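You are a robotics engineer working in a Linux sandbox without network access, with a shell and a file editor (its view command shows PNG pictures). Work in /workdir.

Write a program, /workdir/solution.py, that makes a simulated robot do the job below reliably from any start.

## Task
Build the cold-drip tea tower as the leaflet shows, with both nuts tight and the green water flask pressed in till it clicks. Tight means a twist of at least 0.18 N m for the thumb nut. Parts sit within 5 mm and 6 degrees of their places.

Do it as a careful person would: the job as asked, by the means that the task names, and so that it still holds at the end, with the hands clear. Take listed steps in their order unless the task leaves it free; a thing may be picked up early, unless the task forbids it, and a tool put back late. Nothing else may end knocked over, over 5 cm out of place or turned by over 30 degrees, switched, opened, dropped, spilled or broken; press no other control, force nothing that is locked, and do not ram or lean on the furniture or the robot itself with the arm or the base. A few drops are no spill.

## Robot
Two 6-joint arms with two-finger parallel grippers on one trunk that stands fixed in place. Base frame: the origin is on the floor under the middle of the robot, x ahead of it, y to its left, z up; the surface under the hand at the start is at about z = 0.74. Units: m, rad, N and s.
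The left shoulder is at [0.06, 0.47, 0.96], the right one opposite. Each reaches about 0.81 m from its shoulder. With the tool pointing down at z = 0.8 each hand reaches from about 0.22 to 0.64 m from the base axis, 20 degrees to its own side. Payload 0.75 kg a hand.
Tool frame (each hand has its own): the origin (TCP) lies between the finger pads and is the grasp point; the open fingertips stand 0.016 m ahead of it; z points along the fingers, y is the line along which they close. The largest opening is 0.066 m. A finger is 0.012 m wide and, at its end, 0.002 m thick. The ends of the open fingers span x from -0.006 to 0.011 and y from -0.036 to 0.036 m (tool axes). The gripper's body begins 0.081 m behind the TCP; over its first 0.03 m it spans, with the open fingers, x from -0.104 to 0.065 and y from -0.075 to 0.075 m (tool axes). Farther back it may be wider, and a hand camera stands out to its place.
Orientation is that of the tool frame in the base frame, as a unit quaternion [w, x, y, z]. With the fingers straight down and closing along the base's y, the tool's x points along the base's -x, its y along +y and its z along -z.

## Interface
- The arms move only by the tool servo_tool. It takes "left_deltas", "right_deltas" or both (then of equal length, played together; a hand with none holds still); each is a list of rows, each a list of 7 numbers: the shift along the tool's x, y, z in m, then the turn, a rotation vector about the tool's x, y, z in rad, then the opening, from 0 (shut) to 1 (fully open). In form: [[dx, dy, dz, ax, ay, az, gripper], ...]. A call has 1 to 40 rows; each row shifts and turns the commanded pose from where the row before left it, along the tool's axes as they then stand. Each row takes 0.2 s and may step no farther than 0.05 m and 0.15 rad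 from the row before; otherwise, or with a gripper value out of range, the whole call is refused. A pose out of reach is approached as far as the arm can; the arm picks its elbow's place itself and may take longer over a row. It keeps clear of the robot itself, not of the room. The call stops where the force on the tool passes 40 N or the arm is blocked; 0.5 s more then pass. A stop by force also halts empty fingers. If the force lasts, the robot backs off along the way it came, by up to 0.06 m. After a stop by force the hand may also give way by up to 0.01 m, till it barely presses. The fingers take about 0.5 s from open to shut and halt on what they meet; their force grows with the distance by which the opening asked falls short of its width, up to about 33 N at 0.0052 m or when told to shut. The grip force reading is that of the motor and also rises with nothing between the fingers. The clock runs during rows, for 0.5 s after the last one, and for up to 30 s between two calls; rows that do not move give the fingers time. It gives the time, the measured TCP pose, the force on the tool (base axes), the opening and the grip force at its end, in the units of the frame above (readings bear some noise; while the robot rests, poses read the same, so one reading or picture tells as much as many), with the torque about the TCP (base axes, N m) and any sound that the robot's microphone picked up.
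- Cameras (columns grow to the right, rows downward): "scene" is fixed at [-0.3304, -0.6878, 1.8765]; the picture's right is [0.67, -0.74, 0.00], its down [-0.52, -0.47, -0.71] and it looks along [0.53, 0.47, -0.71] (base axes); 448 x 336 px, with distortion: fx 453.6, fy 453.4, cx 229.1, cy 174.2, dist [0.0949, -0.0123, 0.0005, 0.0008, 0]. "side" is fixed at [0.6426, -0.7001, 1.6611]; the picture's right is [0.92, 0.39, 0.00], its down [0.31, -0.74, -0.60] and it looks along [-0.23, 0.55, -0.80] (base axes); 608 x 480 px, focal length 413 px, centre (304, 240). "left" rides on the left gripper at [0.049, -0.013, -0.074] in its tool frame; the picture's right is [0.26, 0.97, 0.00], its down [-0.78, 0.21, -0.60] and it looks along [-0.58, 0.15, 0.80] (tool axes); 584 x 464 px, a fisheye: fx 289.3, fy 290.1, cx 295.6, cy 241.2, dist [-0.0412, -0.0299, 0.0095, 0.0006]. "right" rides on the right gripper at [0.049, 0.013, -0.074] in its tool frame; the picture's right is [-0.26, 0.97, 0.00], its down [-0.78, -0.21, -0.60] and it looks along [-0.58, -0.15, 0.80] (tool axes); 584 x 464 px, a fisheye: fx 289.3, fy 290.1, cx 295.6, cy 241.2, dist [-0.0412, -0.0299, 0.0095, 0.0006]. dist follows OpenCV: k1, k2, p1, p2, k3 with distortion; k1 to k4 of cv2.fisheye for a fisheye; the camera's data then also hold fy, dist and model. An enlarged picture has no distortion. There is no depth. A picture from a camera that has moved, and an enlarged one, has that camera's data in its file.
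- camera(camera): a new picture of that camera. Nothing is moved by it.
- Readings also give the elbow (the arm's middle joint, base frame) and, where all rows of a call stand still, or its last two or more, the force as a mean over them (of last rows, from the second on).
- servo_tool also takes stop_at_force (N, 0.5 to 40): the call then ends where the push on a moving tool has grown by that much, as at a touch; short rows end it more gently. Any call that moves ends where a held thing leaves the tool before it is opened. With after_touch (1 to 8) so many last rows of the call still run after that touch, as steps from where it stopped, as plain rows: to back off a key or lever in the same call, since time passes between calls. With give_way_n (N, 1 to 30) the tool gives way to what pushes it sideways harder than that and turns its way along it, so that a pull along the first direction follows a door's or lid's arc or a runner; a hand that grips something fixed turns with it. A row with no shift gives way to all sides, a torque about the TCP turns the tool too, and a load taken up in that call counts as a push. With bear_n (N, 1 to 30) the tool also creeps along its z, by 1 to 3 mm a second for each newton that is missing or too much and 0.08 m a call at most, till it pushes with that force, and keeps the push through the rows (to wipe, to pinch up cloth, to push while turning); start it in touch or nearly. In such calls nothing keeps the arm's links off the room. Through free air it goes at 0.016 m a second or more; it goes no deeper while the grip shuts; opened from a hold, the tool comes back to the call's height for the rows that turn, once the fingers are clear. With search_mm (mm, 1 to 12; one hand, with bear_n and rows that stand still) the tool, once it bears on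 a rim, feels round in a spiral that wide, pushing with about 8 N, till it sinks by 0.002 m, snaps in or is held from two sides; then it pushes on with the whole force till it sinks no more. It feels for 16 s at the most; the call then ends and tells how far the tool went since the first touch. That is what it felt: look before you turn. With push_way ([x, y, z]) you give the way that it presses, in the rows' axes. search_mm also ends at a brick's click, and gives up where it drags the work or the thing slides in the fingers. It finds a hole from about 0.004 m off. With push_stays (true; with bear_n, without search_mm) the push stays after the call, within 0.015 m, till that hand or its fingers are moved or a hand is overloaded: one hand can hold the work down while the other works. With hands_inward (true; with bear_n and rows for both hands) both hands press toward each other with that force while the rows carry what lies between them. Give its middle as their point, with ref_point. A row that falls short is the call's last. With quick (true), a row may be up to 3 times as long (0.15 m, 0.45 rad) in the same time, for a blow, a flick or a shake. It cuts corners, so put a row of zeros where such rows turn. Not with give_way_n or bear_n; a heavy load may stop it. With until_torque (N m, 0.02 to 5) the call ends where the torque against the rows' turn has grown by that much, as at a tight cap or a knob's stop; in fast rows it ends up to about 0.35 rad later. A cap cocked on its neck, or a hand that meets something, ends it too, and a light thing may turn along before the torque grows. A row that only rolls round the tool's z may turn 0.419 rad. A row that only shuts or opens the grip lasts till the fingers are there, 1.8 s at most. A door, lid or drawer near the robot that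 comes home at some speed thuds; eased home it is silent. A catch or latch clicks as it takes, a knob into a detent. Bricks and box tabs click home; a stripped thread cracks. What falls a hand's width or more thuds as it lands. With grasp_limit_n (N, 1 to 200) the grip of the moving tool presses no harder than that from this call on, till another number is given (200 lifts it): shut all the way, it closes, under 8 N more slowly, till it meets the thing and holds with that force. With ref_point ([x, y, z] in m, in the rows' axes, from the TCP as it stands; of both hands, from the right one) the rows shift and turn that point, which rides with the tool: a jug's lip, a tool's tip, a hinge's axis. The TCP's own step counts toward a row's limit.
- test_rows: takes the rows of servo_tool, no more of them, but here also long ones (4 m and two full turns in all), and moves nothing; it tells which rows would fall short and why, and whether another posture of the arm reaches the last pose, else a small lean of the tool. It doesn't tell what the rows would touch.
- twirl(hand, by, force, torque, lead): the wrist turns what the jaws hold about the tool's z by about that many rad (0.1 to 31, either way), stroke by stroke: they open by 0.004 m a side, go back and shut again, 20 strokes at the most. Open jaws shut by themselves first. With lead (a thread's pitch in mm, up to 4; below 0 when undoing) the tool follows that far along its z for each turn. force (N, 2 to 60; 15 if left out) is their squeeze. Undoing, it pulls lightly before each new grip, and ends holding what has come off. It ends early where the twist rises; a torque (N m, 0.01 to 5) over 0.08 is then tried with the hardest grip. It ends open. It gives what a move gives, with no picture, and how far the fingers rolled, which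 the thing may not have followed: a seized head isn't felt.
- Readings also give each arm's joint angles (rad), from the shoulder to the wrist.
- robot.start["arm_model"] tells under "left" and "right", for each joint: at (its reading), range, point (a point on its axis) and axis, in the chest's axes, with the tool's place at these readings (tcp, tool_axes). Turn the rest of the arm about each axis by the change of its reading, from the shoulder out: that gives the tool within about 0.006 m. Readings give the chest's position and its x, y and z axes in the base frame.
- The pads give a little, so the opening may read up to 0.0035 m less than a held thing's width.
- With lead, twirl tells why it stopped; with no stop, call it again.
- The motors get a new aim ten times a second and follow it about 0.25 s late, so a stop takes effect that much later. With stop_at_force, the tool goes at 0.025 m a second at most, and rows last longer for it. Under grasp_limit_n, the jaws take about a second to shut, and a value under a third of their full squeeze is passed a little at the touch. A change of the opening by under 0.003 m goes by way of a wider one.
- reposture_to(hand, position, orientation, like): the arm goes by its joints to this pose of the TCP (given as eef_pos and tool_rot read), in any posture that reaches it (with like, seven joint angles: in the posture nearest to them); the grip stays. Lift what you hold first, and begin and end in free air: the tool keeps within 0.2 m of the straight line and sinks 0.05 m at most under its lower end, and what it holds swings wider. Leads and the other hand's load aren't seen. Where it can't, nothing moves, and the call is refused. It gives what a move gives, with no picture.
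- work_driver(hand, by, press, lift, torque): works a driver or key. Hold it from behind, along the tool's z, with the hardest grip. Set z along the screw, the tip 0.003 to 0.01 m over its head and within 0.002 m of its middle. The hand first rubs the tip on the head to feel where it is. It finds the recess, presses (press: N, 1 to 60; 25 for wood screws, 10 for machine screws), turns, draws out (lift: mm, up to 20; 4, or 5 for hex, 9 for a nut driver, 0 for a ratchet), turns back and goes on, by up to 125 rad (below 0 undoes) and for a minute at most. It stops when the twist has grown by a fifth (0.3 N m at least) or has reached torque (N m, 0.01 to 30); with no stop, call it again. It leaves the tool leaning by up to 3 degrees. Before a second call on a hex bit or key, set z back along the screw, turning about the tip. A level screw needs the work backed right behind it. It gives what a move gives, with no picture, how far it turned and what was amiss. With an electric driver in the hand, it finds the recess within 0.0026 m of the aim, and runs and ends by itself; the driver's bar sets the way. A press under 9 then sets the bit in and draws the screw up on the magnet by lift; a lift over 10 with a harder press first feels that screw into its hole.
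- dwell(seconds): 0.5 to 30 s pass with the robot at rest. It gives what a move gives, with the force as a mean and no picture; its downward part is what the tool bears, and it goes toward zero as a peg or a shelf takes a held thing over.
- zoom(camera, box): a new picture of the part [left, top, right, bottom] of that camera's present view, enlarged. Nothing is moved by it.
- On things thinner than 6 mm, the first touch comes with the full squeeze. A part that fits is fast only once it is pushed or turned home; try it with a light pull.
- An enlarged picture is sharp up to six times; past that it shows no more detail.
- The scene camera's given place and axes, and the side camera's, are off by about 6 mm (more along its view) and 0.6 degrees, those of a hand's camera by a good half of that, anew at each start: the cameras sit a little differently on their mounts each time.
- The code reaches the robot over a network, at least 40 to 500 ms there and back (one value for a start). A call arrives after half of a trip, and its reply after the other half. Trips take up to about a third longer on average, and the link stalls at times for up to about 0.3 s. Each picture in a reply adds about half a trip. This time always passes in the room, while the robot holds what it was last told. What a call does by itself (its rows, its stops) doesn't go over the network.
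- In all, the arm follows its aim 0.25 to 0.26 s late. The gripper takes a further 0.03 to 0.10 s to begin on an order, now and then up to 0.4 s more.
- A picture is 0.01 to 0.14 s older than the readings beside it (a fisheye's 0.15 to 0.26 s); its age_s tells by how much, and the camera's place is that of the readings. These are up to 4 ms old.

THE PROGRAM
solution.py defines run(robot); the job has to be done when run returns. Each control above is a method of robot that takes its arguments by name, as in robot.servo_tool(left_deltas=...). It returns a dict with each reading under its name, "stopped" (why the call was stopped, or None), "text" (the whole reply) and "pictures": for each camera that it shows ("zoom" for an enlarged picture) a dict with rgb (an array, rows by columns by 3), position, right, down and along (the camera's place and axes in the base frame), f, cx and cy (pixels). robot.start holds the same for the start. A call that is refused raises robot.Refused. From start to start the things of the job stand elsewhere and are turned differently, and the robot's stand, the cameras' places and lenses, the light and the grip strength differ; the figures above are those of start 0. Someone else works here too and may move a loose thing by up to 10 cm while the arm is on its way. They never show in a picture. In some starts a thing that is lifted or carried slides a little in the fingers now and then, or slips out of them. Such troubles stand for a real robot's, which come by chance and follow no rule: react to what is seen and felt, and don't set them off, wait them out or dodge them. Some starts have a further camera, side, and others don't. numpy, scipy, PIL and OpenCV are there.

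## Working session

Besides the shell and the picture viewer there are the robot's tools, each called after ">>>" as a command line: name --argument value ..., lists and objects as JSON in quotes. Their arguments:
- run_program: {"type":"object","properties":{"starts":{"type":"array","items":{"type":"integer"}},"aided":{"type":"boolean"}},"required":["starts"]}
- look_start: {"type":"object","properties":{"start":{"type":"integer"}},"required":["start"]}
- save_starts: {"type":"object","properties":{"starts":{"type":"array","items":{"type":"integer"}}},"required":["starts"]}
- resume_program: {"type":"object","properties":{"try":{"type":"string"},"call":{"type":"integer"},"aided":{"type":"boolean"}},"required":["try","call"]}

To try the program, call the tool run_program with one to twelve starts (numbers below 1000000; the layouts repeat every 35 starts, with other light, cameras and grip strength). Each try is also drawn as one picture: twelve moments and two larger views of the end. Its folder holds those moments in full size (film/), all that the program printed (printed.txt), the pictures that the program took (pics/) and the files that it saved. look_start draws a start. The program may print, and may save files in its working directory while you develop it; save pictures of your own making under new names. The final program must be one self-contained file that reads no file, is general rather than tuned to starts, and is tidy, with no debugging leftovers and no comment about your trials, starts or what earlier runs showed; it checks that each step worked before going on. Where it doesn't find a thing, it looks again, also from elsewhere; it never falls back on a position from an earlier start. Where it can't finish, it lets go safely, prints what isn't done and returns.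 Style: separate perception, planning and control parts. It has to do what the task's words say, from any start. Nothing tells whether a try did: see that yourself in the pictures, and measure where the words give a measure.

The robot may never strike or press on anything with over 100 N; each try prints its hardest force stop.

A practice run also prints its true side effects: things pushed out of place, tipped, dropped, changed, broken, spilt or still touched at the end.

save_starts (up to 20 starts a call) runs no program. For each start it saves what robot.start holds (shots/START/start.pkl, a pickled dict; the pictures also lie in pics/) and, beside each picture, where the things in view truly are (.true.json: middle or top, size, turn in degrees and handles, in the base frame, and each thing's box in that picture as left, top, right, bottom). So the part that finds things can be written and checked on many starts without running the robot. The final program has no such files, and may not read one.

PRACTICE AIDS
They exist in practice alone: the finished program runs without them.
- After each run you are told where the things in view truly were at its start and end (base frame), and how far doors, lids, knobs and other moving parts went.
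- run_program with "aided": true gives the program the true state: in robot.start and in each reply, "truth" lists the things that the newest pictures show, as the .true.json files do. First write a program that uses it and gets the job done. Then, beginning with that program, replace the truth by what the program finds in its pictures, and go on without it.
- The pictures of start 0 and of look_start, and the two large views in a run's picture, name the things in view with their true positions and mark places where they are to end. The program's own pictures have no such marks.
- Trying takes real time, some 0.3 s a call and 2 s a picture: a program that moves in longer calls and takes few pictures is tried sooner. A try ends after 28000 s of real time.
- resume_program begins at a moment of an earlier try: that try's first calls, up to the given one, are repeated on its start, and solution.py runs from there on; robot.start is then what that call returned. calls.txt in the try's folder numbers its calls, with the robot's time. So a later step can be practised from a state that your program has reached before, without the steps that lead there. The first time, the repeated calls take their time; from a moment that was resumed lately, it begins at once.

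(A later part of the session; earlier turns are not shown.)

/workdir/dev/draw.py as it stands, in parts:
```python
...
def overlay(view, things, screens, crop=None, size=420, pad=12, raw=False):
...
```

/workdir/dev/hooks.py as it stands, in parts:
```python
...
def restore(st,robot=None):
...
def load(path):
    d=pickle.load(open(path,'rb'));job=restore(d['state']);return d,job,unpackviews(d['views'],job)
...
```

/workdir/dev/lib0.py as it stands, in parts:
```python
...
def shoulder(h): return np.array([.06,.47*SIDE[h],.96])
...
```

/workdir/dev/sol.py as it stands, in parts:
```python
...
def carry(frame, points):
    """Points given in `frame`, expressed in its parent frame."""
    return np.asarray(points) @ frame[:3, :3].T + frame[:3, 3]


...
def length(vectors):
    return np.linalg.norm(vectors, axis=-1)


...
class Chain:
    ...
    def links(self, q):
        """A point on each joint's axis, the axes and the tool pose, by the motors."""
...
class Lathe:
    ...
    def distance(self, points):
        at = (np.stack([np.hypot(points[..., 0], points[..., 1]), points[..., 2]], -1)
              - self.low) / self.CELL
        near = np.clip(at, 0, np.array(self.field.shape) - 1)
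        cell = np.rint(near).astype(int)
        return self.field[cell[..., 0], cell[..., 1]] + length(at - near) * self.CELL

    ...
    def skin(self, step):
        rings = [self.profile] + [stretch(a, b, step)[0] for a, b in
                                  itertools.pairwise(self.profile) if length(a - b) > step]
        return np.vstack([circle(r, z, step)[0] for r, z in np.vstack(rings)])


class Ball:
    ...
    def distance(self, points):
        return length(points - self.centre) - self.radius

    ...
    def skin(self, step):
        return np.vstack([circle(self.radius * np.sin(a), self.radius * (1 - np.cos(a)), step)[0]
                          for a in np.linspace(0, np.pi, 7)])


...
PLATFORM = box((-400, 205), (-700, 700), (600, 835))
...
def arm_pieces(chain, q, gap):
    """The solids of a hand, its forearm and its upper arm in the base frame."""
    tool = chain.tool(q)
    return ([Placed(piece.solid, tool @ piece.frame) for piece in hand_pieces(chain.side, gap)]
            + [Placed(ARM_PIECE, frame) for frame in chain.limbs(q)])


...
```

>>> run_program --starts '[0,1,2,3,4,5,7,9]' --aided true

```text
start 0: the program ran to its end; ended at 170 s after 86 calls; force stops 0; side effects: none; picture: runs/030_start0/film.png
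truly, at the start (base frame, m): tower post middle [0.52, 0.109, 0.751], turned -90.0 degrees; tower post middle [0.399, 0.163, 0.751], turned -87.0 degrees; square-holed shelf middle [0.556, -0.213, 0.746], turned -6.0 degrees; round-holed shelf middle [0.748, -0.347, 0.746], turned 88.0 degrees; glass carafe middle [0.557, 0.242, 0.782], turned -56.0 degrees; china funnel middle [0.59, 0.393, 0.75], turned 40.0 degrees; leaf chamber middle [0.358, 0.388, 0.777], turned -94.0 degrees; tall sieve middle [0.38, 0.256, 0.769], turned 75.0 degrees; rolled tea ball middle [0.283, -0.01, 0.754], turned 6.0 degrees; drip spreader middle [0.288, -0.205, 0.748], turned 169.0 degrees; brass dripper middle [0.512, -0.36, 0.76], turned 42.0 degrees; walnut lid middle [0.366, -0.301, 0.753], turned -100.0 degrees; thumb nut middle [0.277, 0.11, 0.753], turned 85.0 degrees; thumb nut middle [0.35, 0.03, 0.753], turned -177.0 degrees; green water flask middle [0.424, -0.45, 0.784], turned 112.0 degrees; tiny dish middle [0.31, -0.125, 0.746], turned -90.0 degrees
truly, at the end (base frame, m): tower post middle [0.52, 0.109, 0.751], turned -90.0 degrees; tower post middle [0.399, 0.163, 0.751], turned -87.0 degrees; square-holed shelf middle [0.556, -0.213, 0.746], turned -6.0 degrees; round-holed shelf middle [0.748, -0.347, 0.746], turned 88.0 degrees; glass carafe middle [0.557, 0.242, 0.782], turned -56.0 degrees; china funnel middle [0.59, 0.393, 0.75], turned 40.0 degrees; leaf chamber middle [0.358, 0.388, 0.777], turned -94.0 degrees; tall sieve middle [0.38, 0.256, 0.769], turned 75.0 degrees; rolled tea ball middle [0.283, -0.01, 0.754], turned 6.0 degrees; drip spreader middle [0.288, -0.205, 0.748], turned 169.0 degrees; brass dripper middle [0.512, -0.36, 0.76], turned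 42.0 degrees; walnut lid middle [0.326, -0.342, 0.755], turned -9.0 degrees; thumb nut middle [0.277, 0.11, 0.753], turned 85.0 degrees; thumb nut middle [0.35, 0.03, 0.753], turned -177.0 degrees; green water flask middle [0.424, -0.45, 0.784], turned 112.0 degrees; tiny dish middle [0.31, -0.125, 0.746], turned -90.0 degrees
Setback: the right arm didn't get to where it was sent

  File "/workdir/dev/hooks.py", line 118, in run
    try: body(job) if body else job.run()
         ~~~~^^^^^
  File "/workdir/dev/topple.py", line 21, in body
    upset(job,kind,UPS[kind])
    ~~~~~^^^^^^^^^^^^^^^^^^^^
  File "/workdir/dev/topple.py", line 14, in upset
    for L in leans: job.persist(go,L)
                    ~~~~~~~~~~~^^^^^^
  File "/workdir/dev/sol.py", line 2717, in persist
    return task(*arguments)
  File "/workdir/dev/topple.py", line 7, in go
    th=job.scene.loose(kind)[0];Kind.leans=np.radians(L)
       ~~~~~~~~~~~~~~~~~~~~~^^^
IndexError: list index out of range

start 1: the program ran to its end; ended at 477 s after 271 calls; force stops 0; side effects: none; picture: runs/030_start1/film.png
truly, at the start (base frame, m): tower post middle [0.48, 0.19, 0.751], turned -87.0 degrees; tower post middle [0.498, 0.249, 0.751], turned -89.0 degrees; square-holed shelf middle [0.539, -0.108, 0.746], turned 4.0 degrees; round-holed shelf middle [0.666, -0.199, 0.746], turned 177.0 degrees; glass carafe middle [0.546, 0.479, 0.782], turned -41.0 degrees; china funnel middle [0.362, 0.338, 0.75], turned 178.0 degrees; leaf chamber middle [0.643, 0.454, 0.777], turned 40.0 degrees; tall sieve middle [0.59, 0.346, 0.769], turned -173.0 degrees; rolled tea ball middle [0.527, 0.344, 0.754], turned -114.0 degrees; drip spreader middle [0.364, -0.134, 0.748], turned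 -43.0 degrees; brass dripper middle [0.403, -0.417, 0.76], turned -38.0 degrees; walnut lid middle [0.485, -0.223, 0.753], turned -105.0 degrees; thumb nut middle [0.299, 0.25, 0.753], turned -64.0 degrees; thumb nut middle [0.361, 0.091, 0.753], turned 171.0 degrees; green water flask middle [0.376, -0.261, 0.784], turned 90.0 degrees; tiny dish middle [0.36, -0.025, 0.746], turned -90.0 degrees
truly, at the end (base frame, m): tower post middle [0.48, 0.19, 0.751], turned -87.0 degrees; tower post middle [0.498, 0.249, 0.751], turned -89.0 degrees; square-holed shelf middle [0.539, -0.108, 0.746], turned 4.0 degrees; round-holed shelf middle [0.666, -0.199, 0.746], turned 177.0 degrees; glass carafe middle [0.546, 0.479, 0.782], turned -41.0 degrees; china funnel middle [0.362, 0.338, 0.75], turned 178.0 degrees; leaf chamber middle [0.643, 0.454, 0.777], turned 40.0 degrees; tall sieve middle [0.59, 0.346, 0.769], turned -173.0 degrees; rolled tea ball middle [0.527, 0.344, 0.754], turned -114.0 degrees; drip spreader middle [0.364, -0.134, 0.748], turned -43.0 degrees; brass dripper middle [0.475, -0.204, 0.76], turned -102.0 degrees; walnut lid middle [0.499, -0.492, 0.753], turned 17.0 degrees; thumb nut middle [0.452, 0.433, 0.753], turned -95.0 degrees; thumb nut middle [0.3, 0.467, 0.753], turned -91.0 degrees; green water flask middle [0.376, -0.261, 0.784], turned 90.0 degrees; tiny dish middle [0.36, -0.025, 0.746], turned -90.0 degrees
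Setback: the walnut lid isn't where it was left
Setback: the left arm can't change its posture: it found no way there; nothing moved
Setback: the left arm can't change its posture: it found no way there; nothing moved
Setback: the brass dripper isn't where it was left

start 2: the program ran to its end; ended at 455 s after 254 calls; force stops 0; side effects: none; picture: runs/030_start2/film.png
truly, at the start (base frame, m): tower post middle [0.53, 0.051, 0.751], turned -87.0 degrees; tower post middle [0.439, 0.104, 0.751], turned -88.0 degrees; square-holed shelf middle [0.528, -0.249, 0.746], turned 5.0 degrees; round-holed shelf middle [0.658, -0.365, 0.746], turned 157.0 degrees; glass carafe middle [0.329, 0.249, 0.782], turned 18.0 degrees; china funnel middle [0.505, 0.191, 0.75], turned -160.0 degrees; leaf chamber middle [0.574, 0.284, 0.777], turned 35.0 degrees; tall sieve middle [0.425, 0.337, 0.769], turned -123.0 degrees; rolled tea ball middle [0.319, -0.132, 0.752], turned 44.0 degrees; drip spreader middle [0.404, -0.026, 0.748], turned 115.0 degrees; brass dripper middle [0.347, -0.299, 0.76], turned -95.0 degrees; walnut lid middle [0.705, -0.165, 0.753], turned -108.0 degrees; thumb nut middle [0.422, 0.213, 0.753], turned -36.0 degrees; thumb nut middle [0.299, 0.046, 0.753], turned 132.0 degrees; green water flask middle [0.604, -0.568, 0.784], turned -62.0 degrees; tiny dish middle [0.36, -0.175, 0.746], turned -90.0 degrees
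truly, at the end (base frame, m): tower post middle [0.53, 0.051, 0.751], turned -87.0 degrees; tower post middle [0.439, 0.104, 0.751], turned -88.0 degrees; square-holed shelf middle [0.528, -0.249, 0.746], turned 5.0 degrees; round-holed shelf middle [0.658, -0.365, 0.746], turned 157.0 degrees; glass carafe middle [0.329, 0.249, 0.782], turned 18.0 degrees; china funnel middle [0.505, 0.191, 0.75], turned -160.0 degrees; leaf chamber middle [0.574, 0.284, 0.777], turned 35.0 degrees; tall sieve middle [0.425, 0.337, 0.769], turned -123.0 degrees; rolled tea ball middle [0.319, -0.132, 0.752], turned 44.0 degrees; drip spreader middle [0.404, -0.026, 0.748], turned 115.0 degrees; brass dripper middle [0.309, -0.303, 0.76], turned -147.0 degrees; walnut lid middle [0.439, -0.459, 0.753], turned -54.0 degrees; thumb nut middle [0.495, 0.419, 0.753], turned 172.0 degrees; thumb nut middle [0.299, 0.046, 0.753], turned 132.0 degrees; green water flask middle [0.604, -0.568, 0.784], turned -62.0 degrees; tiny dish middle [0.36, -0.175, 0.746], turned -90.0 degrees
Setback: the walnut lid isn't where it was left

start 3: the program ran to its end; ended at 438 s after 254 calls; force stops 0; side effects: none; picture: runs/030_start3/film.png
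truly, at the start (base frame, m): tower post middle [0.454, 0.045, 0.751], turned -92.0 degrees; tower post middle [0.418, 0.11, 0.751], turned -85.0 degrees; square-holed shelf middle [0.593, -0.257, 0.746], turned 4.0 degrees; round-holed shelf middle [0.549, -0.345, 0.746], turned 3.0 degrees; glass carafe middle [0.657, 0.18, 0.782], turned -52.0 degrees; china funnel middle [0.535, 0.195, 0.75], turned -84.0 degrees; leaf chamber middle [0.587, 0.303, 0.777], turned 26.0 degrees; tall sieve middle [0.446, 0.277, 0.769], turned -1.0 degrees; rolled tea ball middle [0.371, -0.11, 0.754], turned -156.0 degrees; drip spreader middle [0.405, -0.303, 0.748], turned -51.0 degrees; brass dripper middle [0.37, -0.562, 0.76], turned -71.0 degrees; walnut lid middle [0.374, -0.461, 0.753], turned 127.0 degrees; thumb nut middle [0.425, -0.022, 0.753], turned -157.0 degrees; thumb nut middle [0.319, -0.089, 0.753], turned -20.0 degrees; green water flask middle [0.509, -0.488, 0.784], turned -9.0 degrees; tiny dish middle [0.36, -0.175, 0.746], turned -90.0 degrees
truly, at the end (base frame, m): tower post middle [0.454, 0.045, 0.751], turned -92.0 degrees; tower post middle [0.418, 0.11, 0.751], turned -85.0 degrees; square-holed shelf middle [0.593, -0.257, 0.746], turned 4.0 degrees; round-holed shelf middle [0.549, -0.345, 0.746], turned 3.0 degrees; glass carafe middle [0.657, 0.18, 0.782], turned -52.0 degrees; china funnel middle [0.535, 0.195, 0.75], turned -84.0 degrees; leaf chamber middle [0.587, 0.303, 0.777], turned 26.0 degrees; tall sieve middle [0.446, 0.277, 0.769], turned -1.0 degrees; rolled tea ball middle [0.371, -0.11, 0.754], turned -156.0 degrees; drip spreader middle [0.294, -0.446, 0.748], turned -12.0 degrees; brass dripper middle [0.274, -0.261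, 0.758], turned 175.0 degrees; walnut lid middle [0.374, -0.461, 0.753], turned 127.0 degrees; thumb nut middle [0.425, -0.022, 0.753], turned -157.0 degrees; thumb nut middle [0.319, -0.089, 0.753], turned -20.0 degrees; green water flask middle [0.332, -0.36, 0.784], turned 165.0 degrees; tiny dish middle [0.36, -0.175, 0.746], turned -90.0 degrees

  File "/workdir/dev/hooks.py", line 118, in run
    try: body(job) if body else job.run()
         ~~~~^^^^^
  File "/workdir/dev/topple.py", line 21, in body
    upset(job,kind,UPS[kind])
    ~~~~~^^^^^^^^^^^^^^^^^^^^
  File "/workdir/dev/topple.py", line 14, in upset
    for L in leans: job.persist(go,L)
                    ~~~~~~~~~~~^^^^^^
  File "/workdir/dev/sol.py", line 2717, in persist
    return task(*arguments)
  File "/workdir/dev/topple.py", line 7, in go
    th=job.scene.loose(kind)[0];Kind.leans=np.radians(L)
       ~~~~~~~~~~~~~~~~~~~~~^^^
IndexError: list index out of range

start 4: the program ran to its end; ended at 485 s after 265 calls; force stops 0; side effects: none; picture: runs/030_start4/film.png
truly, at the start (base frame, m): tower post middle [0.568, 0.052, 0.751], turned -89.0 degrees; tower post middle [0.553, 0.127, 0.751], turned -92.0 degrees; square-holed shelf middle [0.598, -0.256, 0.746], turned 0.0 degrees; round-holed shelf middle [0.724, -0.345, 0.746], turned 3.0 degrees; glass carafe middle [0.633, 0.219, 0.782], turned 176.0 degrees; china funnel middle [0.366, -0.026, 0.75], turned -142.0 degrees; leaf chamber middle [0.64, 0.347, 0.777], turned 40.0 degrees; tall sieve middle [0.363, 0.193, 0.769], turned -99.0 degrees; rolled tea ball middle [0.466, -0.219, 0.754], turned -147.0 degrees; drip spreader middle [0.392, -0.268, 0.748], turned 120.0 degrees; brass dripper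 middle [0.394, -0.365, 0.76], turned -90.0 degrees; walnut lid middle [0.555, -0.45, 0.753], turned 77.0 degrees; thumb nut middle [0.544, 0.178, 0.753], turned 97.0 degrees; thumb nut middle [0.447, -0.016, 0.753], turned -160.0 degrees; green water flask middle [0.659, -0.453, 0.784], turned 5.0 degrees; tiny dish middle [0.41, -0.175, 0.746], turned -90.0 degrees
truly, at the end (base frame, m): tower post middle [0.568, 0.052, 0.751], turned -89.0 degrees; tower post middle [0.553, 0.127, 0.751], turned -92.0 degrees; square-holed shelf middle [0.598, -0.256, 0.746], turned 0.0 degrees; round-holed shelf middle [0.724, -0.345, 0.746], turned 3.0 degrees; glass carafe middle [0.633, 0.219, 0.782], turned 176.0 degrees; china funnel middle [0.366, -0.026, 0.75], turned -142.0 degrees; leaf chamber middle [0.64, 0.347, 0.777], turned 40.0 degrees; tall sieve middle [0.363, 0.193, 0.769], turned -99.0 degrees; rolled tea ball middle [0.466, -0.219, 0.754], turned -147.0 degrees; drip spreader middle [0.501, -0.471, 0.748], turned 16.0 degrees; brass dripper middle [0.381, -0.264, 0.768], turned -147.0 degrees; walnut lid middle [0.555, -0.45, 0.753], turned 77.0 degrees; thumb nut middle [0.544, 0.178, 0.753], turned 97.0 degrees; thumb nut middle [0.447, -0.016, 0.753], turned -160.0 degrees; green water flask middle [0.376, -0.489, 0.784], turned -37.0 degrees; tiny dish middle [0.409, -0.178, 0.746], turned -95.0 degrees
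Setback: the green water flask isn't where it was left

  File "/workdir/dev/hooks.py", line 118, in run
    try: body(job) if body else job.run()
         ~~~~^^^^^
  File "/workdir/dev/topple.py", line 21, in body
    upset(job,kind,UPS[kind])
    ~~~~~^^^^^^^^^^^^^^^^^^^^
  File "/workdir/dev/topple.py", line 14, in upset
    for L in leans: job.persist(go,L)
                    ~~~~~~~~~~~^^^^^^
  File "/workdir/dev/sol.py", line 2717, in persist
    return task(*arguments)
  File "/workdir/dev/topple.py", line 7, in go
    th=job.scene.loose(kind)[0];Kind.leans=np.radians(L)
       ~~~~~~~~~~~~~~~~~~~~~^^^
IndexError: list index out of range

start 5: the program ran to its end; ended at 463 s after 245 calls; force stops 0; side effects: none; picture: runs/030_start5/film.png
truly, at the start (base frame, m): tower post middle [0.43, 0.05, 0.751], turned -87.0 degrees; tower post middle [0.434, 0.117, 0.751], turned -81.0 degrees; square-holed shelf middle [0.598, -0.267, 0.746], turned -15.0 degrees; round-holed shelf middle [0.565, -0.406, 0.746], turned 22.0 degrees; glass carafe middle [0.437, 0.215, 0.782], turned -155.0 degrees; china funnel middle [0.424, 0.357, 0.75], turned -159.0 degrees; leaf chamber middle [0.548, 0.2, 0.777], turned 102.0 degrees; tall sieve middle [0.332, -0.074, 0.769], turned 114.0 degrees; rolled tea ball middle [0.369, -0.152, 0.754], turned 61.0 degrees; drip spreader middle [0.277, -0.283, 0.748], turned -33.0 degrees; brass dripper middle [0.379, -0.377, 0.76], turned -99.0 degrees; walnut lid middle [0.296, -0.461, 0.753], turned 23.0 degrees; thumb nut middle [0.318, -0.382, 0.753], turned 91.0 degrees; thumb nut middle [0.281, 0.186, 0.753], turned -36.0 degrees; green water flask middle [0.43, -0.525, 0.784], turned 12.0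 degrees; tiny dish middle [0.31, -0.175, 0.746], turned -90.0 degrees
truly, at the end (base frame, m): tower post middle [0.43, 0.05, 0.751], turned -87.0 degrees; tower post middle [0.434, 0.117, 0.751], turned -81.0 degrees; square-holed shelf middle [0.598, -0.267, 0.746], turned -15.0 degrees; round-holed shelf middle [0.565, -0.406, 0.746], turned 22.0 degrees; glass carafe middle [0.437, 0.215, 0.782], turned -155.0 degrees; china funnel middle [0.424, 0.357, 0.75], turned -159.0 degrees; leaf chamber middle [0.548, 0.2, 0.777], turned 102.0 degrees; tall sieve middle [0.332, -0.074, 0.769], turned 114.0 degrees; rolled tea ball middle [0.369, -0.152, 0.754], turned 61.0 degrees; drip spreader middle [0.231, -0.361, 0.748], turned -104.0 degrees; brass dripper middle [0.437, -0.275, 0.768], turned 27.0 degrees; walnut lid middle [0.296, -0.461, 0.753], turned 23.0 degrees; thumb nut middle [0.318, -0.382, 0.753], turned 91.0 degrees; thumb nut middle [0.281, 0.186, 0.753], turned -36.0 degrees; green water flask middle [0.317, -0.303, 0.784], turned -66.0 degrees; tiny dish middle [0.31, -0.175, 0.746], turned -90.0 degrees

  File "/workdir/dev/hooks.py", line 118, in run
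    try: body(job) if body else job.run()
         ~~~~^^^^^
  File "/workdir/dev/topple.py", line 21, in body
    upset(job,kind,UPS[kind])
    ~~~~~^^^^^^^^^^^^^^^^^^^^
  File "/workdir/dev/topple.py", line 14, in upset
    for L in leans: job.persist(go,L)
                    ~~~~~~~~~~~^^^^^^
  File "/workdir/dev/sol.py", line 2717, in persist
    return task(*arguments)
  File "/workdir/dev/topple.py", line 7, in go
    th=job.scene.loose(kind)[0];Kind.leans=np.radians(L)
       ~~~~~~~~~~~~~~~~~~~~~^^^
IndexError: list index out of range

start 7: the program ran to its end; ended at 472 s after 216 calls; force stops 0; side effects: none; picture: runs/030_start7/film.png
truly, at the start (base frame, m): tower post middle [0.511, -0.003, 0.751], turned -95.0 degrees; tower post middle [0.496, 0.058, 0.751], turned -93.0 degrees; square-holed shelf middle [0.554, -0.295, 0.746], turned -3.0 degrees; round-holed shelf middle [0.593, -0.387, 0.746], turned -2.0 degrees; glass carafe middle [0.593, 0.2, 0.782], turned 146.0 degrees; china funnel middle [0.474, 0.229, 0.75], turned -73.0 degrees; leaf chamber middle [0.527, 0.331, 0.777], turned 1.0 degrees; tall sieve middle [0.369, 0.138, 0.769], turned 11.0 degrees; rolled tea ball middle [0.295, -0.209, 0.754], turned -20.0 degrees; drip spreader middle [0.364, -0.1, 0.748], turned 112.0 degrees; brass dripper middle [0.649, -0.509, 0.76], turned -90.0 degrees; walnut lid middle [0.324, -0.45, 0.753], turned 17.0 degrees; thumb nut middle [0.491, 0.11, 0.753], turned -164.0 degrees; thumb nut middle [0.412, -0.352, 0.753], turned 72.0 degrees; green water flask middle [0.547, -0.605, 0.784], turned 170.0 degrees; tiny dish middle [0.36, -0.225, 0.746], turned -90.0 degrees
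truly, at the end (base frame, m): tower post middle [0.511, -0.003, 0.751], turned -95.0 degrees; tower post middle [0.496, 0.058, 0.751], turned -93.0 degrees; square-holed shelf middle [0.554, -0.295, 0.746], turned -3.0 degrees; round-holed shelf middle [0.593, -0.387, 0.746], turned -2.0 degrees; glass carafe middle [0.593, 0.2, 0.782], turned 146.0 degrees; china funnel middle [0.281, 0.446, 0.75], turned -50.0 degrees; leaf chamber middle [0.527, 0.331, 0.777], turned 1.0 degrees; tall sieve middle [0.369, 0.138, 0.769], turned 11.0 degrees; rolled tea ball middle [0.295, -0.209, 0.754], turned -20.0 degrees; drip spreader middle [0.364, -0.1, 0.748], turned 112.0 degrees; brass dripper middle [0.398, -0.298, 0.76], turned 57.0 degrees; walnut lid middle [0.324, -0.45, 0.753], turned 17.0 degrees; thumb nut middle [0.491, 0.11, 0.753], turned -164.0 degrees; thumb nut middle [0.44, -0.379, 0.753], turned 68.0 degrees; green water flask middle [0.547, -0.605, 0.784], turned 170.0 degrees; tiny dish middle [0.36, -0.225, 0.746], turned -90.0 degrees

start 9: the program ran to its end; ended at 479 s after 228 calls; force stops 0; side effects: none; picture: runs/030_start9/film.png
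truly, at the start (base frame, m): tower post middle [0.442, 0.193, 0.751], turned -90.0 degrees; tower post middle [0.437, 0.252, 0.751], turned -89.0 degrees; square-holed shelf middle [0.49, -0.141, 0.746], turned 2.0 degrees; round-holed shelf middle [0.508, -0.24, 0.746], turned 13.0 degrees; glass carafe middle [0.284, 0.507, 0.782], turned 118.0 degrees; china funnel middle [0.361, 0.366, 0.75], turned -96.0 degrees; leaf chamber middle [0.458, 0.324, 0.777], turned 132.0 degrees; tall sieve middle [0.398, 0.542, 0.769], turned -66.0 degrees; rolled tea ball middle [0.288, 0.123, 0.754], turned 142.0 degrees; drip spreader middle [0.285, -0.294, 0.748], turned 148.0 degrees; brass dripper middle [0.261, -0.175, 0.76], turned 20.0 degrees; walnut lid middle [0.505, -0.353, 0.753], turned 9.0 degrees; thumb nut middle [0.316, -0.095, 0.753], turned 118.0 degrees; thumb nut middle [0.284, 0.305, 0.753], turned 152.0 degrees; green water flask middle [0.668, -0.217, 0.784], turned -56.0 degrees; tiny dish middle [0.31, -0.025, 0.746], turned -90.0 degrees
truly, at the end (base frame, m): tower post middle [0.442, 0.193, 0.751], turned -90.0 degrees; tower post middle [0.437, 0.252, 0.751], turned -89.0 degrees; square-holed shelf middle [0.49, -0.141, 0.746], turned 2.0 degrees; round-holed shelf middle [0.508, -0.24, 0.746], turned 13.0 degrees; glass carafe middle [0.284, 0.507, 0.782], turned 118.0 degrees; china funnel middle [0.361, 0.366, 0.75], turned -96.0 degrees; leaf chamber middle [0.458, 0.324, 0.777], turned 132.0 degrees; tall sieve middle [0.398, 0.542, 0.769], turned -66.0 degrees; rolled tea ball middle [0.288, 0.123, 0.754], turned 142.0 degrees; drip spreader middle [0.285, -0.294, 0.748], turned 148.0 degrees; brass dripper middle [0.334, -0.265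, 0.759], turned -143.0 degrees; walnut lid middle [0.439, -0.512, 0.753], turned -97.0 degrees; thumb nut middle [0.485, -0.338, 0.753], turned -90.0 degrees; thumb nut middle [0.284, 0.305, 0.753], turned 152.0 degrees; green water flask middle [0.668, -0.217, 0.784], turned -56.0 degrees; tiny dish middle [0.31, -0.025, 0.746], turned -90.0 degrees
Setback: the walnut lid isn't where it was left

  File "/workdir/dev/hooks.py", line 118, in run
    try: body(job) if body else job.run()
         ~~~~^^^^^
  File "/workdir/dev/topple.py", line 21, in body
    upset(job,kind,UPS[kind])
    ~~~~~^^^^^^^^^^^^^^^^^^^^
  File "/workdir/dev/topple.py", line 14, in upset
    for L in leans: job.persist(go,L)
                    ~~~~~~~~~~~^^^^^^
  File "/workdir/dev/sol.py", line 2717, in persist
    return task(*arguments)
  File "/workdir/dev/topple.py", line 7, in go
    th=job.scene.loose(kind)[0];Kind.leans=np.radians(L)
       ~~~~~~~~~~~~~~~~~~~~~^^^
IndexError: list index out of range
```

```bash
cd /workdir; for s in 0 1 2 3 4 5 7 9; do echo "== $s"; ./lg 030_start$s | grep -E "UPSET|STATE|SETBACK|NO |search" | sed 's/array//g; s/  */ /g' | cut -c1-130 | grep -v "search \[(" ; done
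```

```text
== 0
 81 160 SETBACK make the walnut lid isn't where it was left
 86 170 SETBACK travel the right arm didn't get to where it was sent
== 1
 75 142 SETBACK make the walnut lid isn't where it was left
 87 168 UPSET lid [399.3 -505.2 756.7] 152 true [398 -506 755] y-28.0 t147
 87 168 STATE lid [399.3 -505.2 756.7] 152 true [398 -506 755] y-28.0 t147
 112 209 SETBACK make the walnut lid isn't where it was left
 127 245 STATE lid [500.7 -489.5 753.6] 0 true [499 -492 753] y17.0 t0
 154 288 SETBACK _reposture the left arm can't change its posture: it found no way there; nothing moved
 157 294 SETBACK _reposture the left arm can't change its posture: it found no way there; nothing moved
 158 294 SETBACK _reposture the left arm can't change its posture: it found no way there; nothing moved
 159 294 SETBACK _reposture the left arm can't change its posture: it found no way there; nothing moved
 200 349 UPSET nut [449.8 435.3 753] 0 true [452 433 753] y-95.0 t90
 200 349 STATE nut [449.8 435.3 753] 0 true [452 433 753] y-95.0 t90
 222 384 SETBACK make the brass dripper isn't where it was left
 234 408 NO UPSET
 234 408 UPSET dripper [453.8 -263.7 757.6] 56 true [457 -263 756] y105.0 t55
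 234 408 STATE dripper [453.8 -263.7 757.6] 56 true [457 -263 756] y105.0 t55
 259 447 SETBACK make the brass dripper isn't where it was left
 271 477 STATE dripper [480 -201.9 760] 0 true [475 -204 760] y-102.0 t0
== 2
 78 157 SETBACK make the walnut lid isn't where it was left
 92 185 UPSET lid [441 -411.1 754.7] 146 true [445 -410 755] y166.0 t147
 92 185 STATE lid [441 -411.1 754.7] 146 true [445 -410 755] y166.0 t147
 117 226 SETBACK make the walnut lid isn't where it was left
 131 253 STATE lid [435.1 -461.1 753.4] 0 true [439 -459 753] y-54.0 t0
 166 314 UPSET nut [296.2 45 752.9] 0 true [299 46 753] y132.0 t0
 166 314 UPSET nut [309.6 471.7 751.7] 92 true [312 473 753] y-89.0 t90
 166 314 STATE nut [309.6 471.7 751.7] 92 true [312 473 753] y-89.0 t90
 191 348 STATE nut [296.2 45 752.9] 0 true [299 46 753] y132.0 t0
 215 386 SETBACK make the brass dripper isn't where it was left
 229 412 NO UPSET
 229 412 UPSET dripper [326.7 -228.3 758.1] 56 true [326 -226 756] y-70.0 t55
 229 412 STATE dripper [326.7 -228.3 758.1] 56 true [326 -226 756] y-70.0 t55
 254 455 STATE dripper [308.9 -309.3 760] 0 true [309 -303 760] y-147.0 t0
== 3
 79 149 SETBACK make the drip spreader isn't where it was left
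 91 172 UPSET spreader [293.3 -453.5 748.6] 0 true [294 -446 748] y-12.0 t0
 91 172 STATE spreader [293.3 -453.5 748.6] 0 true [294 -446 748] y-12.0 t0
 165 299 UPSET flask [332.5 -369.3 783.2] 180 true [331 -361 784] y-57.0 t180
 165 299 STATE flask [332.5 -369.3 783.2] 180 true [331 -361 784] y-57.0 t180
 192 336 STATE flask [511 -495.4 770.5] 90 true [511 -485 770] y-2.0 t90
 218 375 STATE flask [333.8 -367.8 784] 0 true [332 -360 784] y165.0 t0
 242 414 SETBACK make the brass dripper isn't where it was left
== 4
 76 150 SETBACK make the drip spreader isn't where it was left
 90 181 UPSET spreader [495 -472.7 748.5] 0 true [501 -471 748] y16.0 t0
 90 181 STATE spreader [495 -472.7 748.5] 0 true [501 -471 748] y16.0 t0
 164 308 UPSET flask [373.8 -487.6 783.3] 180 true [379 -486 784] y130.0 t180
 164 308 STATE flask [373.8 -487.6 783.3] 180 true [379 -486 784] y130.0 t180
 191 348 SETBACK make the green water flask isn't where it was left
 204 379 STATE flask [360.8 -122.1 771.2] 86 true [365 -120 772] y52.0 t77
 231 421 STATE flask [370.6 -489.5 784] 0 true [376 -489 784] y-37.0 t0
== 5
 78 163 SETBACK make the drip spreader isn't where it was left
 90 192 UPSET spreader [230.8 -360.4 748.5] 0 true [231 -361 748] y-104.0 t0
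 90 192 STATE spreader [230.8 -360.4 748.5] 0 true [231 -361 748] y-104.0 t0
 161 317 UPSET flask [314.9 -299.1 783.3] 180 true [315 -301 784] y89.0 t180
 161 317 STATE flask [314.9 -299.1 783.3] 180 true [315 -301 784] y89.0 t180
 188 359 STATE flask [489.2 -332 770.1] 90 true [489 -334 770] y-162.0 t90
 212 399 STATE flask [317.1 -301.2 784] 0 true [317 -303 784] y-66.0 t0
 245 463 search []
== 7
 79 184 SETBACK make the china funnel isn't where it was left
 91 211 UPSET funnel [274.5 447.5 750] 0 true [281 446 750] y-50.0 t0
 91 211 STATE funnel [274.5 447.5 750] 0 true [281 446 750] y-50.0 t0
 116 260 SETBACK make the brass dripper isn't where it was left
 128 291 NO UPSET
 128 291 UPSET dripper [325.5 -311.7 761.5] 90 true [335 -316 759] y127.0 t90
 128 291 STATE dripper [325.5 -311.7 761.5] 90 true [335 -316 759] y127.0 t90
 153 352 STATE dripper [387.1 -293.6 760] 0 true [398 -298 760] y57.0 t0
 190 424 UPSET nut [484.4 110.9 753] 0 true [491 110 753] y-164.0 t0
 190 424 UPSET nut [331.6 -371 753.2] 93 true [338 -372 753] y111.0 t90
 190 424 STATE nut [331.6 -371 753.2] 93 true [338 -372 753] y111.0 t90
 216 471 STATE nut [484.4 110.9 753] 0 true [491 110 753] y-164.0 t0
== 9
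 80 175 SETBACK make the walnut lid isn't where it was left
 92 208 UPSET lid [332.5 -426.3 756] 147 true [329 -429 755] y-131.0 t147
 92 208 STATE lid [332.5 -426.3 756] 147 true [329 -429 755] y-131.0 t147
 122 260 SETBACK make the walnut lid isn't where it was left
 134 291 STATE lid [442.8 -508.2 753.6] 0 true [439 -512 753] y-97.0 t0
 169 366 UPSET nut [283.4 308.9 753] 0 true [284 305 753] y152.0 t0
 169 366 UPSET nut [288.1 -424.4 753.8] 92 true [285 -427 753] y-80.0 t90
 169 366 STATE nut [288.1 -424.4 753.8] 92 true [285 -427 753] y-80.0 t90
 193 407 STATE nut [283.4 308.9 753] 0 true [284 305 753] y152.0 t0
 216 448 SETBACK make the brass dripper isn't where it was left
```

```bash
cd /workdir; grep -n "class Overview" -A95 src/35_edges.py | cut -d- -f2-
```

```text
159:class Overview:
    """The table from above, as several views agree on it at each height."""

    CELL, LAYER, COARSE = 1.5 * MM, 3 * MM, 8
    STEP = np.float32(1 / 100)

    def __init__(self, views, low, high):
        self.low = np.array(low, float)
        self.blocks = np.ceil(np.subtract(high, low) / self.CELL / self.COARSE).astype(int)
        self.views, self.layers = views, {}
        self.mat_tones = {view: self._mat_tone(view) for view in views}

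    @staticmethod
    def _mat_tone(view):
        spots = np.mgrid[0.28:0.7:0.01, -0.55:0.5:0.01, TABLE_Z:1].reshape(3, -1).T
        tones = view.tones_of(spots)
        return np.float32(np.median(tones, 0) if len(tones) > 20 else view.usual_tone)

    def layer(self, index):
        """The edges (as doubled directions) and the tint that the views show on one level, in STEPs."""
        if index not in self.layers:
            cells = (np.indices(self.blocks).transpose(1, 2, 0) + 0.5) * self.COARSE - 0.5
            spots = np.dstack([self.low + cells * self.CELL,
                               np.full(self.blocks, TABLE_Z + index * self.LAYER)])
            total = np.zeros((*self.blocks * self.COARSE, 6), np.float32)
            for view in self.views:
                self._add_view(total, view, spots)
            total /= (total[..., 5:] + 0.05) * self.STEP
            planes = cv2.GaussianBlur(total[..., :2], (0, 0), 0.7).reshape(-1, 2), tint_of(total[..., 2:5])
            self.layers[index] = [np.int8(plane.round().clip(-127, 127)) for plane in planes]
        return self.layers[index]

    def _add_view(self, total, view, spots):
        sight, pixels, n = view.eye - spots, view.project(spots), self.COARSE
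        worth = np.clip(0.3 * sight[..., 2] / length(sight) ** 2, 0, 1) ** 2
        j, i, wide, high = cv2.boundingRect(np.uint8(view.shows(pixels, -10) & (worth > 0.03)))
        if not wide:
            return
        fine = cv2.resize(np.float32(np.dstack([pixels, worth])[i:i + high, j:j + wide]), None, fx=n, fy=n)
        flat = view.tones_at(fine[..., :2])
        free = cv2.remap(view.free, fine[..., :2], None, cv2.INTER_NEAREST)
        weight = fine[..., 2] * cv2.erode(free, np.ones((3, 3)))
        dx, dy = (cv2.Sobel(flat, -1, *order, scale=1 / 8) for order in ((0, 1), (1, 0)))
        xx, yy, xy = (cv2.transform(a * b, np.ones((1, 3))) for a, b in ((dx, dx), (dy, dy), (dx, dy)))
        scale = weight / (cv2.dilate(xx + yy, np.ones((3, 3))) + 0.025 ** 2)
        total[i * n:(i + high) * n, j * n:(j + wide) * n] += cv2.merge(
            [(xx - yy) * scale, 2 * xy * scale]
            + [(plane - tone) * weight for plane, tone in zip(cv2.split(flat), self.mat_tones[view])] + [weight])

    def mat(self):
        """The room above the largest plain area."""
        plain = length(self.STEP * self.layer(0)[1][..., :2]) < 0.16
        _, labels, sizes, _ = cv2.connectedComponentsWithStats(cv2.erode(np.uint8(plain), np.ones((7, 7))))
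        cells = np.argwhere(labels == 1 + sizes[1:, cv2.CC_STAT_AREA].argmax())
        corners = (self.low + cells[ConvexHull(cells).vertices] * self.CELL) / MM
        return Hull([(x, y, z) for x, y in corners for z in (0, 2000)])

    def candidates(self, kind, rest, count):
        """The likeliest places of a part that lies on the table as `rest` has it, with scores.

        A guess is a cell and a turn. Coarse guesses are sifted by tint, then by edges too;
        the best of them are refined.
        """
        period = kind.period if abs(rest[2, 2]) > 0.99 else 2 * np.pi
        yaws = np.linspace(0, period, int(period * kind.shape.reach / (3 * MM)) + 1, endpoint=False)
        body, shape = Thing(kind, rest), (*self.blocks * self.COARSE, len(yaws))
        top = self._top_of(body)
        likeness = {index: tint_likeness(kind, self.STEP * self.layer(index)[1]) for index in set(self._levels(top))}
        near = cv2.blur(np.float32(np.max(list(likeness.values()), 0)), (35, 35))[::3, ::3]
        cells = np.argwhere(near >= min(0.06 + kind.shape.reach, near.max())) * 3
        guesses = np.vstack([np.c_[cells, np.full(len(cells), k)] for k in range(0, len(yaws), 2)])
        guesses = guesses[np.argsort(-self._tint_score(guesses, yaws, top[::4], likeness))[:80000]]

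        def judged(guesses):
            return (self._edge_score(guesses, yaws, body)
                    * (0.15 + self._tint_score(guesses, yaws, top, likeness)))

        guesses = guesses[np.argsort(-judged(guesses))[:2000]]
        around = np.argwhere(np.ones((3, 3, min(3, len(yaws))))) - 1
        guesses = (guesses[:, None] + around).reshape(-1, 3) % shape
        score = judged(guesses)
        found = []
        for _ in range(count):
            best = guesses[score.argmax()]
            place = pose([*self.low + best[:2] * self.CELL, TABLE_Z], about_z(yaws[best[2]]))
            found.append((score.max(), Thing(kind, place @ rest)))
            score[length(guesses[:, :2] - best[:2]) * self.CELL < 24 * MM] = -1
        return found

    @staticmethod
    def _top_of(body):
        """Some points of a body that show from above."""
        skin = carry(body.frame, body.solid.skin)
        low, high = skin.min(0), skin.max(0)
        columns = np.mgrid[low[0]:high[0]:11j, low[1]:high[1]:9j, high[2]:0:-MM]
        columns = columns.reshape(3, 99, -1).transpose(1, 2, 0)
```

```bash
cd /workdir; for s in 3 4 5 9; do ./lg 030_start$s | grep -vE "nudge|travel|repos|lower|gap" | grep -B6 Traceback | head -6 | cut -c1-170; ls runs/030_start$s/m | tail -1; done; ./lg 030_start0 80 87| cut -c1-250;  ./lg 030_start1 143 165| grep -v nudge | cut -c1-200; cat dev/repo.py; cat dev/draw.py | head -40
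```

```text
 254 438 confirm nut True 0.72 [0.5 0.6 -0 -0 -0 0] [432.7 -31 753]
 254 438 confirm nut True 0.67 [0.6 1.3 -0 0 0 -0] [325.3 -95.7 753]
 254 438 confirm spreader True 0.63 [0 -0.2 0 0 -0 0] [293.4 -453.8 748.7]
 254 438 confirm flask True 0.85 [0 -1.1 0.1 -0.3 -0.1 0] [333.8 -368.9 784.1]
 254 438 confirm dish False 0.40 [0 0 0 0 0 0] [364.7 -184.5 746]
 254 438 search [('dish', array([364.3, -184.6, 746]), 0)]
0254_search.pkl
 265 485 confirm lid True 0.77 [0.2 -0.6 -0 0 0 -0] [549.9 -452.1 753.3]
 265 485 confirm funnel True 0.76 [-0.1 0.1 0 0.2 0.1 -0] [362.2 -27.6 750.2]
 265 485 confirm spreader True 0.66 [1.1 -1 -0 0 0 0] [496.2 -473.9 748.4]
 265 485 confirm dish False 0.41 [0 0 0 0 0 0] [405.3 -180 746]
 265 485 confirm flask True 0.65 [0.7 -3.9 -0 0.1 -0.1 0] [371.3 -493.4 784]
 265 485 search [('dish', array([404.8, -179.9, 746]), 0)]
0265_search.pkl
 245 463 confirm squar True 0.73 [-0.3 -0 0 -0.3 0.5 1.1] [597.6 -265 745.7]
 245 463 confirm round True 0.77 [-1.5 2.1 -0 -0.3 0.1 20.7] [564.8 -404.9 745.9]
 245 463 confirm spreader True 0.57 [-0.1 0.6 -0 -0 0 -0] [230.6 -359.8 748.6]
 245 463 confirm flask True 0.84 [-0.9 -0.2 0.1 -0.2 0.3 -0] [316.2 -301.3 784.1]
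 245 463 confirm dish True 0.46 [0.2 0.2 0 0.3 0.1 0] [310.4 -174.2 746.1]
 245 463 search []
0245_search.pkl
 228 478 confirm squar True 0.73 [0 0.1 -0.1 -0.3 -0.1 -2] [491.8 -136.1 746.1]
 228 478 confirm round True 0.68 [-0 -0.7 0.1 0 -0.1 2.2] [511.2 -235.3 746.4]
 228 478 confirm spreader True 0.67 [-0.1 -0.7 0.1 0.1 -0.2 0] [287.2 -291.2 748.7]
 228 478 confirm dish False 0.38 [0 0 0 0 0 0] [311.3 -21.5 746.1]
 228 478 confirm nut True 0.65 [0.5 1.4 0 0 -0 0] [488.7 -333.9 753]
 228 478 search [('dish', array([311.2, -22.8, 746]), 0)]
0228_search.pkl
 80 160  nudge r [0 0 67] went [0.7 0.1 66.3] F [1.9 0.1 -2.1] -1.3
 81 160 confirm lid False 0.12 [0 0 0 0 0 0] [279.8 -366.6 768.8]
 81 160 SETBACK make the walnut lid isn't where it was left
 82 161 gap r (0.066,) 65.9
 83 162 gap r (0.066,) 65.9
 84 166 travel r 2 dq [-3.9 -0.4 -0.8 2.3 1.4 -2.4]
 86 170 TEXT servo_tool None ["right hand out of reach, approached as far as the arm can: row 8 (row 8: the arm would meet the robot's body; short by 0.008 m and 0.122 rad)"]
 86 170 SETBACK travel the right arm didn't get to where it was sent
 86 170 Traceback (most recent call last):
 File "/workdir/dev/hooks.py", line 118, in run
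 try: body(job) if body else job.run()
 ~~~~^^^^^
 File "/workdir/dev/topple.py", line 21, in body
 upset(job,kind,UPS[kind])
 ~~~~~^^^^^^^^^^^^^^^^^^^^
 File "/workdir/dev/topple.py", line 14, in upset
 for L in leans: job.persist(go,L)
 ~~~~~~~~~~~^^^^^^
 File "/workdir/dev/sol.py", line 2717, in persist
 return task(*arguments)
 File "/workdir/dev/topple.py", line 7, in go
 th=job.scene.loose(kind)[0];Kind.leans=np.radians(L)
 ~~~~~~~~~~~~~~~~~~~~~^^^
IndexError: list index out of range

 86 170 CHECKPOINT END real 302 cpu 42 02:45
 146 278 lower l miss [0.4 -1.3 -7.1 -3.6 -0.6 5.3] F [-5 0.1 18.2]
 148 280 gap l (0.0475,) 47.8
 151 283 confirm nut True 0.72 [-1.7 -1.4 -2 -0.1 -7.7 2.9] [295.8 469 751.8]
 152 288 TEXT servo_tool None ["left hand out of reach, approached as far as the arm can: row 22 (row 22: the arm would meet the robot's body; short by 0.002 m and 0.052 rad)"]
 152 288 travel l 2 dq [83.7 53.2 -63 -62.5 38.8 -58.5]
 154 288 REFUSED reposture_to it found no way there; nothing moved
 154 288 SETBACK _reposture the left arm can't change its posture: it found no way there; nothing moved
 155 290 reposture r dq [-1 28.5 2.4 1.7 1.1 -3.2]
 156 294 travel r 2 dq [3.4 -2.6 4.3 -8.3 4.1 2.2]
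 157 294 REFUSED reposture_to it found no way there; nothing moved
 157 294 SETBACK _reposture the left arm can't change its posture: it found no way there; nothing moved
 157 294 plan set down nut l c0.9 t-35 at [303 245 756] q[-0.7 0.7 1.7 -0 1.4 -0] > l c0.7 t55 at [409 476 763] q[0 0.6 2.6 -0 -1 -0]
 158 294 REFUSED reposture_to it found no way there; nothing moved
 158 294 SETBACK _reposture the left arm can't change its posture: it found no way there; nothing moved
 159 294 REFUSED reposture_to it found no way there; nothing moved
 159 294 SETBACK _reposture the left arm can't change its posture: it found no way there; nothing moved
 160 297 gap l (0.0478,) 47.8
 161 298 gap l (0.066,) 65.0
 161 298 plan set down nut l c0.8 t-30 at [302 246 757] q[-0.7 0.7 1.7 -0 1.3 -0] > l c0.8 t60 at [445 436 762] q[-0.1 0.7 2.5 -0 -1.1 -0]
 162 301 reposture l dq [5.2 10.6 -1.6 0.4 1 5.8]
 163 305 travel l 2 dq [-13.2 -11.1 16.5 4.3 -11.1 6.5]
 164 305 confirm nut True 0.85 [0.6 0.9 -0 0 -0 -0] [296.6 252.4 753]
import hooks,sys,glob,pickle,numpy as np
from sol import *
np.set_printoptions(precision=2)
run,call=sys.argv[1],int(sys.argv[2])
ck=max(c for c in (int(f.split('/')[-1][:-4]) for f in glob.glob(f'runs/{run}/ck/*')) if c<call)
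job=hooks.restore(pickle.load(open(f'runs/{run}/ck/{ck}.pkl','rb')));H=job.hands
m=job.planner.next_move(STEPS[job.done]);a=H.arms[m.take.side];t=m.thing
a.partner.q=PARKED;a.q=a.chain.joints(raised(m.take.tool,m.take.rise),m.take.flipped);t.frame=raised(m.take.part,m.take.rise);a.gap=m.take.grasp.width;a.hold(t)
goal=a.chain.joints(raised(m.put.tool,m.put.rise),m.put.flipped)
C=Clearance(a.chain,a.gap,job.planner.obstacles(t)+H.body(a.partner),a.load)
print(t.kind.name,'room',C.at(a.q),C.at(goal))
for q in [a.q,*H.path(a,goal)]: print(q,a.chain.tool(q)[:3,3])
import numpy as np, cv2
import sol as S
from sol import *
def overlay(view, things, screens, crop=None, size=420, pad=12, raw=False):
    outs=outlines_of(things,[view],screens)
    pts=[(view.project(carry(o.thing.frame,o.points)),o.support()) for o in outs]
    H,W=view.rgb.shape[:2]
    if crop is None: c=np.array([W/2,H/2]);r=W/2
    else:
        P=view.project(crop);lo=np.clip(P.min(0),0,[W,H]);hi=np.clip(P.max(0),0,[W,H]);c=(lo+hi)/2;r=(hi-lo).max()/2+pad
    k=size/(2*r);M=np.array([[k,0,size/2-k*c[0]],[0,k,size/2-k*c[1]]])
    im=cv2.warpAffine(view.rgb,M,(size,size),flags=cv2.INTER_CUBIC)
    im=(255*(im/255.)**.7).astype(np.uint8)
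    if not raw:
      for P,s in pts:
        for p,v in zip(P@M[:,:2].T+M[:,2],s):
            cv2.circle(im,(int(p[0]*8),int(p[1]*8)),7,(0,255,0) if v>.5 else (255,0,0),-1,cv2.LINE_AA,3)
    return im
```

```bash
cd /workdir; grep -l "meet the robot" runs/0*/log.txt | tr '\n' ' '; echo; grep -h "out of reach" runs/02[5-9]*/log.txt | cut -c12-200 | sed 's/[0-9.]\+/N/g' | sort | uniq -c | cut -c1-220; grep -c REFUSED runs/02[89]*/log.txt | grep -v ":0"; sed -n 152,155p runs/030_start1/calls.txt | cut -c1-400; cat > /tmp/t.py <<'E'
from hooks import *
np.set_printoptions(precision=3)
job=restore(pickle.load(open('runs/030_start0/ck/86.pkl','rb')))
a=job.hands.arms['right'];print(a.q,a.tool,a.chain.links(a.q)[0])
P=arm_pieces(*a.state)
for k,p in enumerate(P):
    s=carry(p.frame,p.solid.skin(.005));print(k,s.min(0),s.max(0),'platform',PLATFORM.distance(s).min().round(3),'axis',length(s[:,:2]-a.chain.shoulder[:2]).min().round(3),'upper',P[-1].distance(s).min().round(3))
ims=[]
import glob
for s in (3,4,5,9):
    d,job,V=load(sorted(glob.glob(f'runs/030_start{s}/m/*'))[-1])
    T=d['truth'];T=T['things'] if isinstance(T,dict) else T
    x=[x for x in T if 'dripper' in x['name']][0];print(x['centre'],x['yaw'],x['tilt'])
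    c=np.array(x['centre']);ims.append(np.hstack([draw.overlay(v,[],[],c+np.array([[-.04,-.04,-.02],[.04,.04,.03],[-.04,.04,0],[.04,-.04,0]]),200,raw=True) for v in (V*2)[:5]]))
cv2.imwrite('/tmp/a.png',np.vstack(ims)[...,::-1])
E
./q /tmp/t.py
```

```text
runs/030_start0/log.txt runs/030_start1/log.txt 
      1      TEXT servo_tool None ['right hand out of reach, approached as far as the arm can: row N (row N: joint N at its end (N is at the shoulder); short by N m and N rad)']
      2     TEXT servo_tool None ['left hand out of reach, approached as far as the arm can: row N (row N: the arm would meet the other arm; short by N m and N rad)']
      1    TEXT servo_tool None ['left hand out of reach, approached as far as the arm can: row N (row N: joint N at its end (N is at the shoulder); short by N m and N rad)', 'stops so far:
      1    TEXT servo_tool None ['left hand out of reach, approached as far as the arm can: row N (row N: joint N at its end (N is at the shoulder); short by N m and N rad)', 'stops so far: 
      1   TEXT servo_tool None ['left hand out of reach, approached as far as the arm can: row N (row N: joint N at its end (N is at the shoulder); short by N m and N rad)', 'stops so far: N'
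runs/028_start19/log.txt:1
runs/028_start44/log.txt:2
runs/029_start19/log.txt:1
runs/029_start44/log.txt:1
152 288.5 s servo_tool
153 288.6 s camera
154 289.9 s reposture_to
155 293.5 s servo_tool
[ 0.539 -0.17   2.504 -0.066  1.262 -0.108] [[-0.656 -0.678 -0.333  0.185]
 [-0.603  0.735 -0.308 -0.413]
 [ 0.454 -0.001 -0.891  0.881]
 [ 0.     0.     0.     1.   ]] [[ 0.06  -0.47   0.96 ]
 [ 0.06  -0.47   0.96 ]
 [ 0.067 -0.466  1.266]
 [ 0.253 -0.355  1.058]
 [ 0.253 -0.355  1.058]
 [ 0.253 -0.355  1.058]]
0 [ 0.146 -0.399  0.866] [ 0.197 -0.331  0.962] platform 0.031 axis 0.115 upper 0.088
1 [ 0.196 -0.454  0.866] [ 0.266 -0.406  0.962] platform 0.031 axis 0.138 upper 0.102
2 [ 0.139 -0.389  0.927] [ 0.17  -0.358  0.952] platform 0.092 axis 0.124 upper 0.09
3 [ 0.206 -0.462  0.927] [ 0.237 -0.431  0.952] platform 0.092 axis 0.148 upper 0.109
4 [ 0.147 -0.456  0.943] [ 0.286 -0.311  0.988] platform 0.108 axis 0.149 upper 0.11
5 [ 0.168 -0.432  0.941] [ 0.305 -0.298  1.097] platform 0.106 axis 0.139 upper 0.108
6 [ 0.228 -0.375  0.923] [ 0.316 -0.289  0.987] platform 0.088 axis 0.212 upper 0.182
7 [ 0.153 -0.424  0.971] [ 0.195 -0.383  0.993] platform 0.136 axis 0.112 upper 0.082
8 [ 0.012 -0.515  1.037] [ 0.287 -0.311  1.309] platform 0.202 axis 0.001 upper -0.03
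9 [ 0.014 -0.514  0.93 ] [ 0.109 -0.419  1.261] platform 0.095 axis 0.002 upper -0.0
[0.274, -0.261, 0.758] 175.0 90
[0.381, -0.264, 0.768] -147.0 90
[0.437, -0.275, 0.768] 27.0 90
[0.334, -0.265, 0.759] -143.0 90
```

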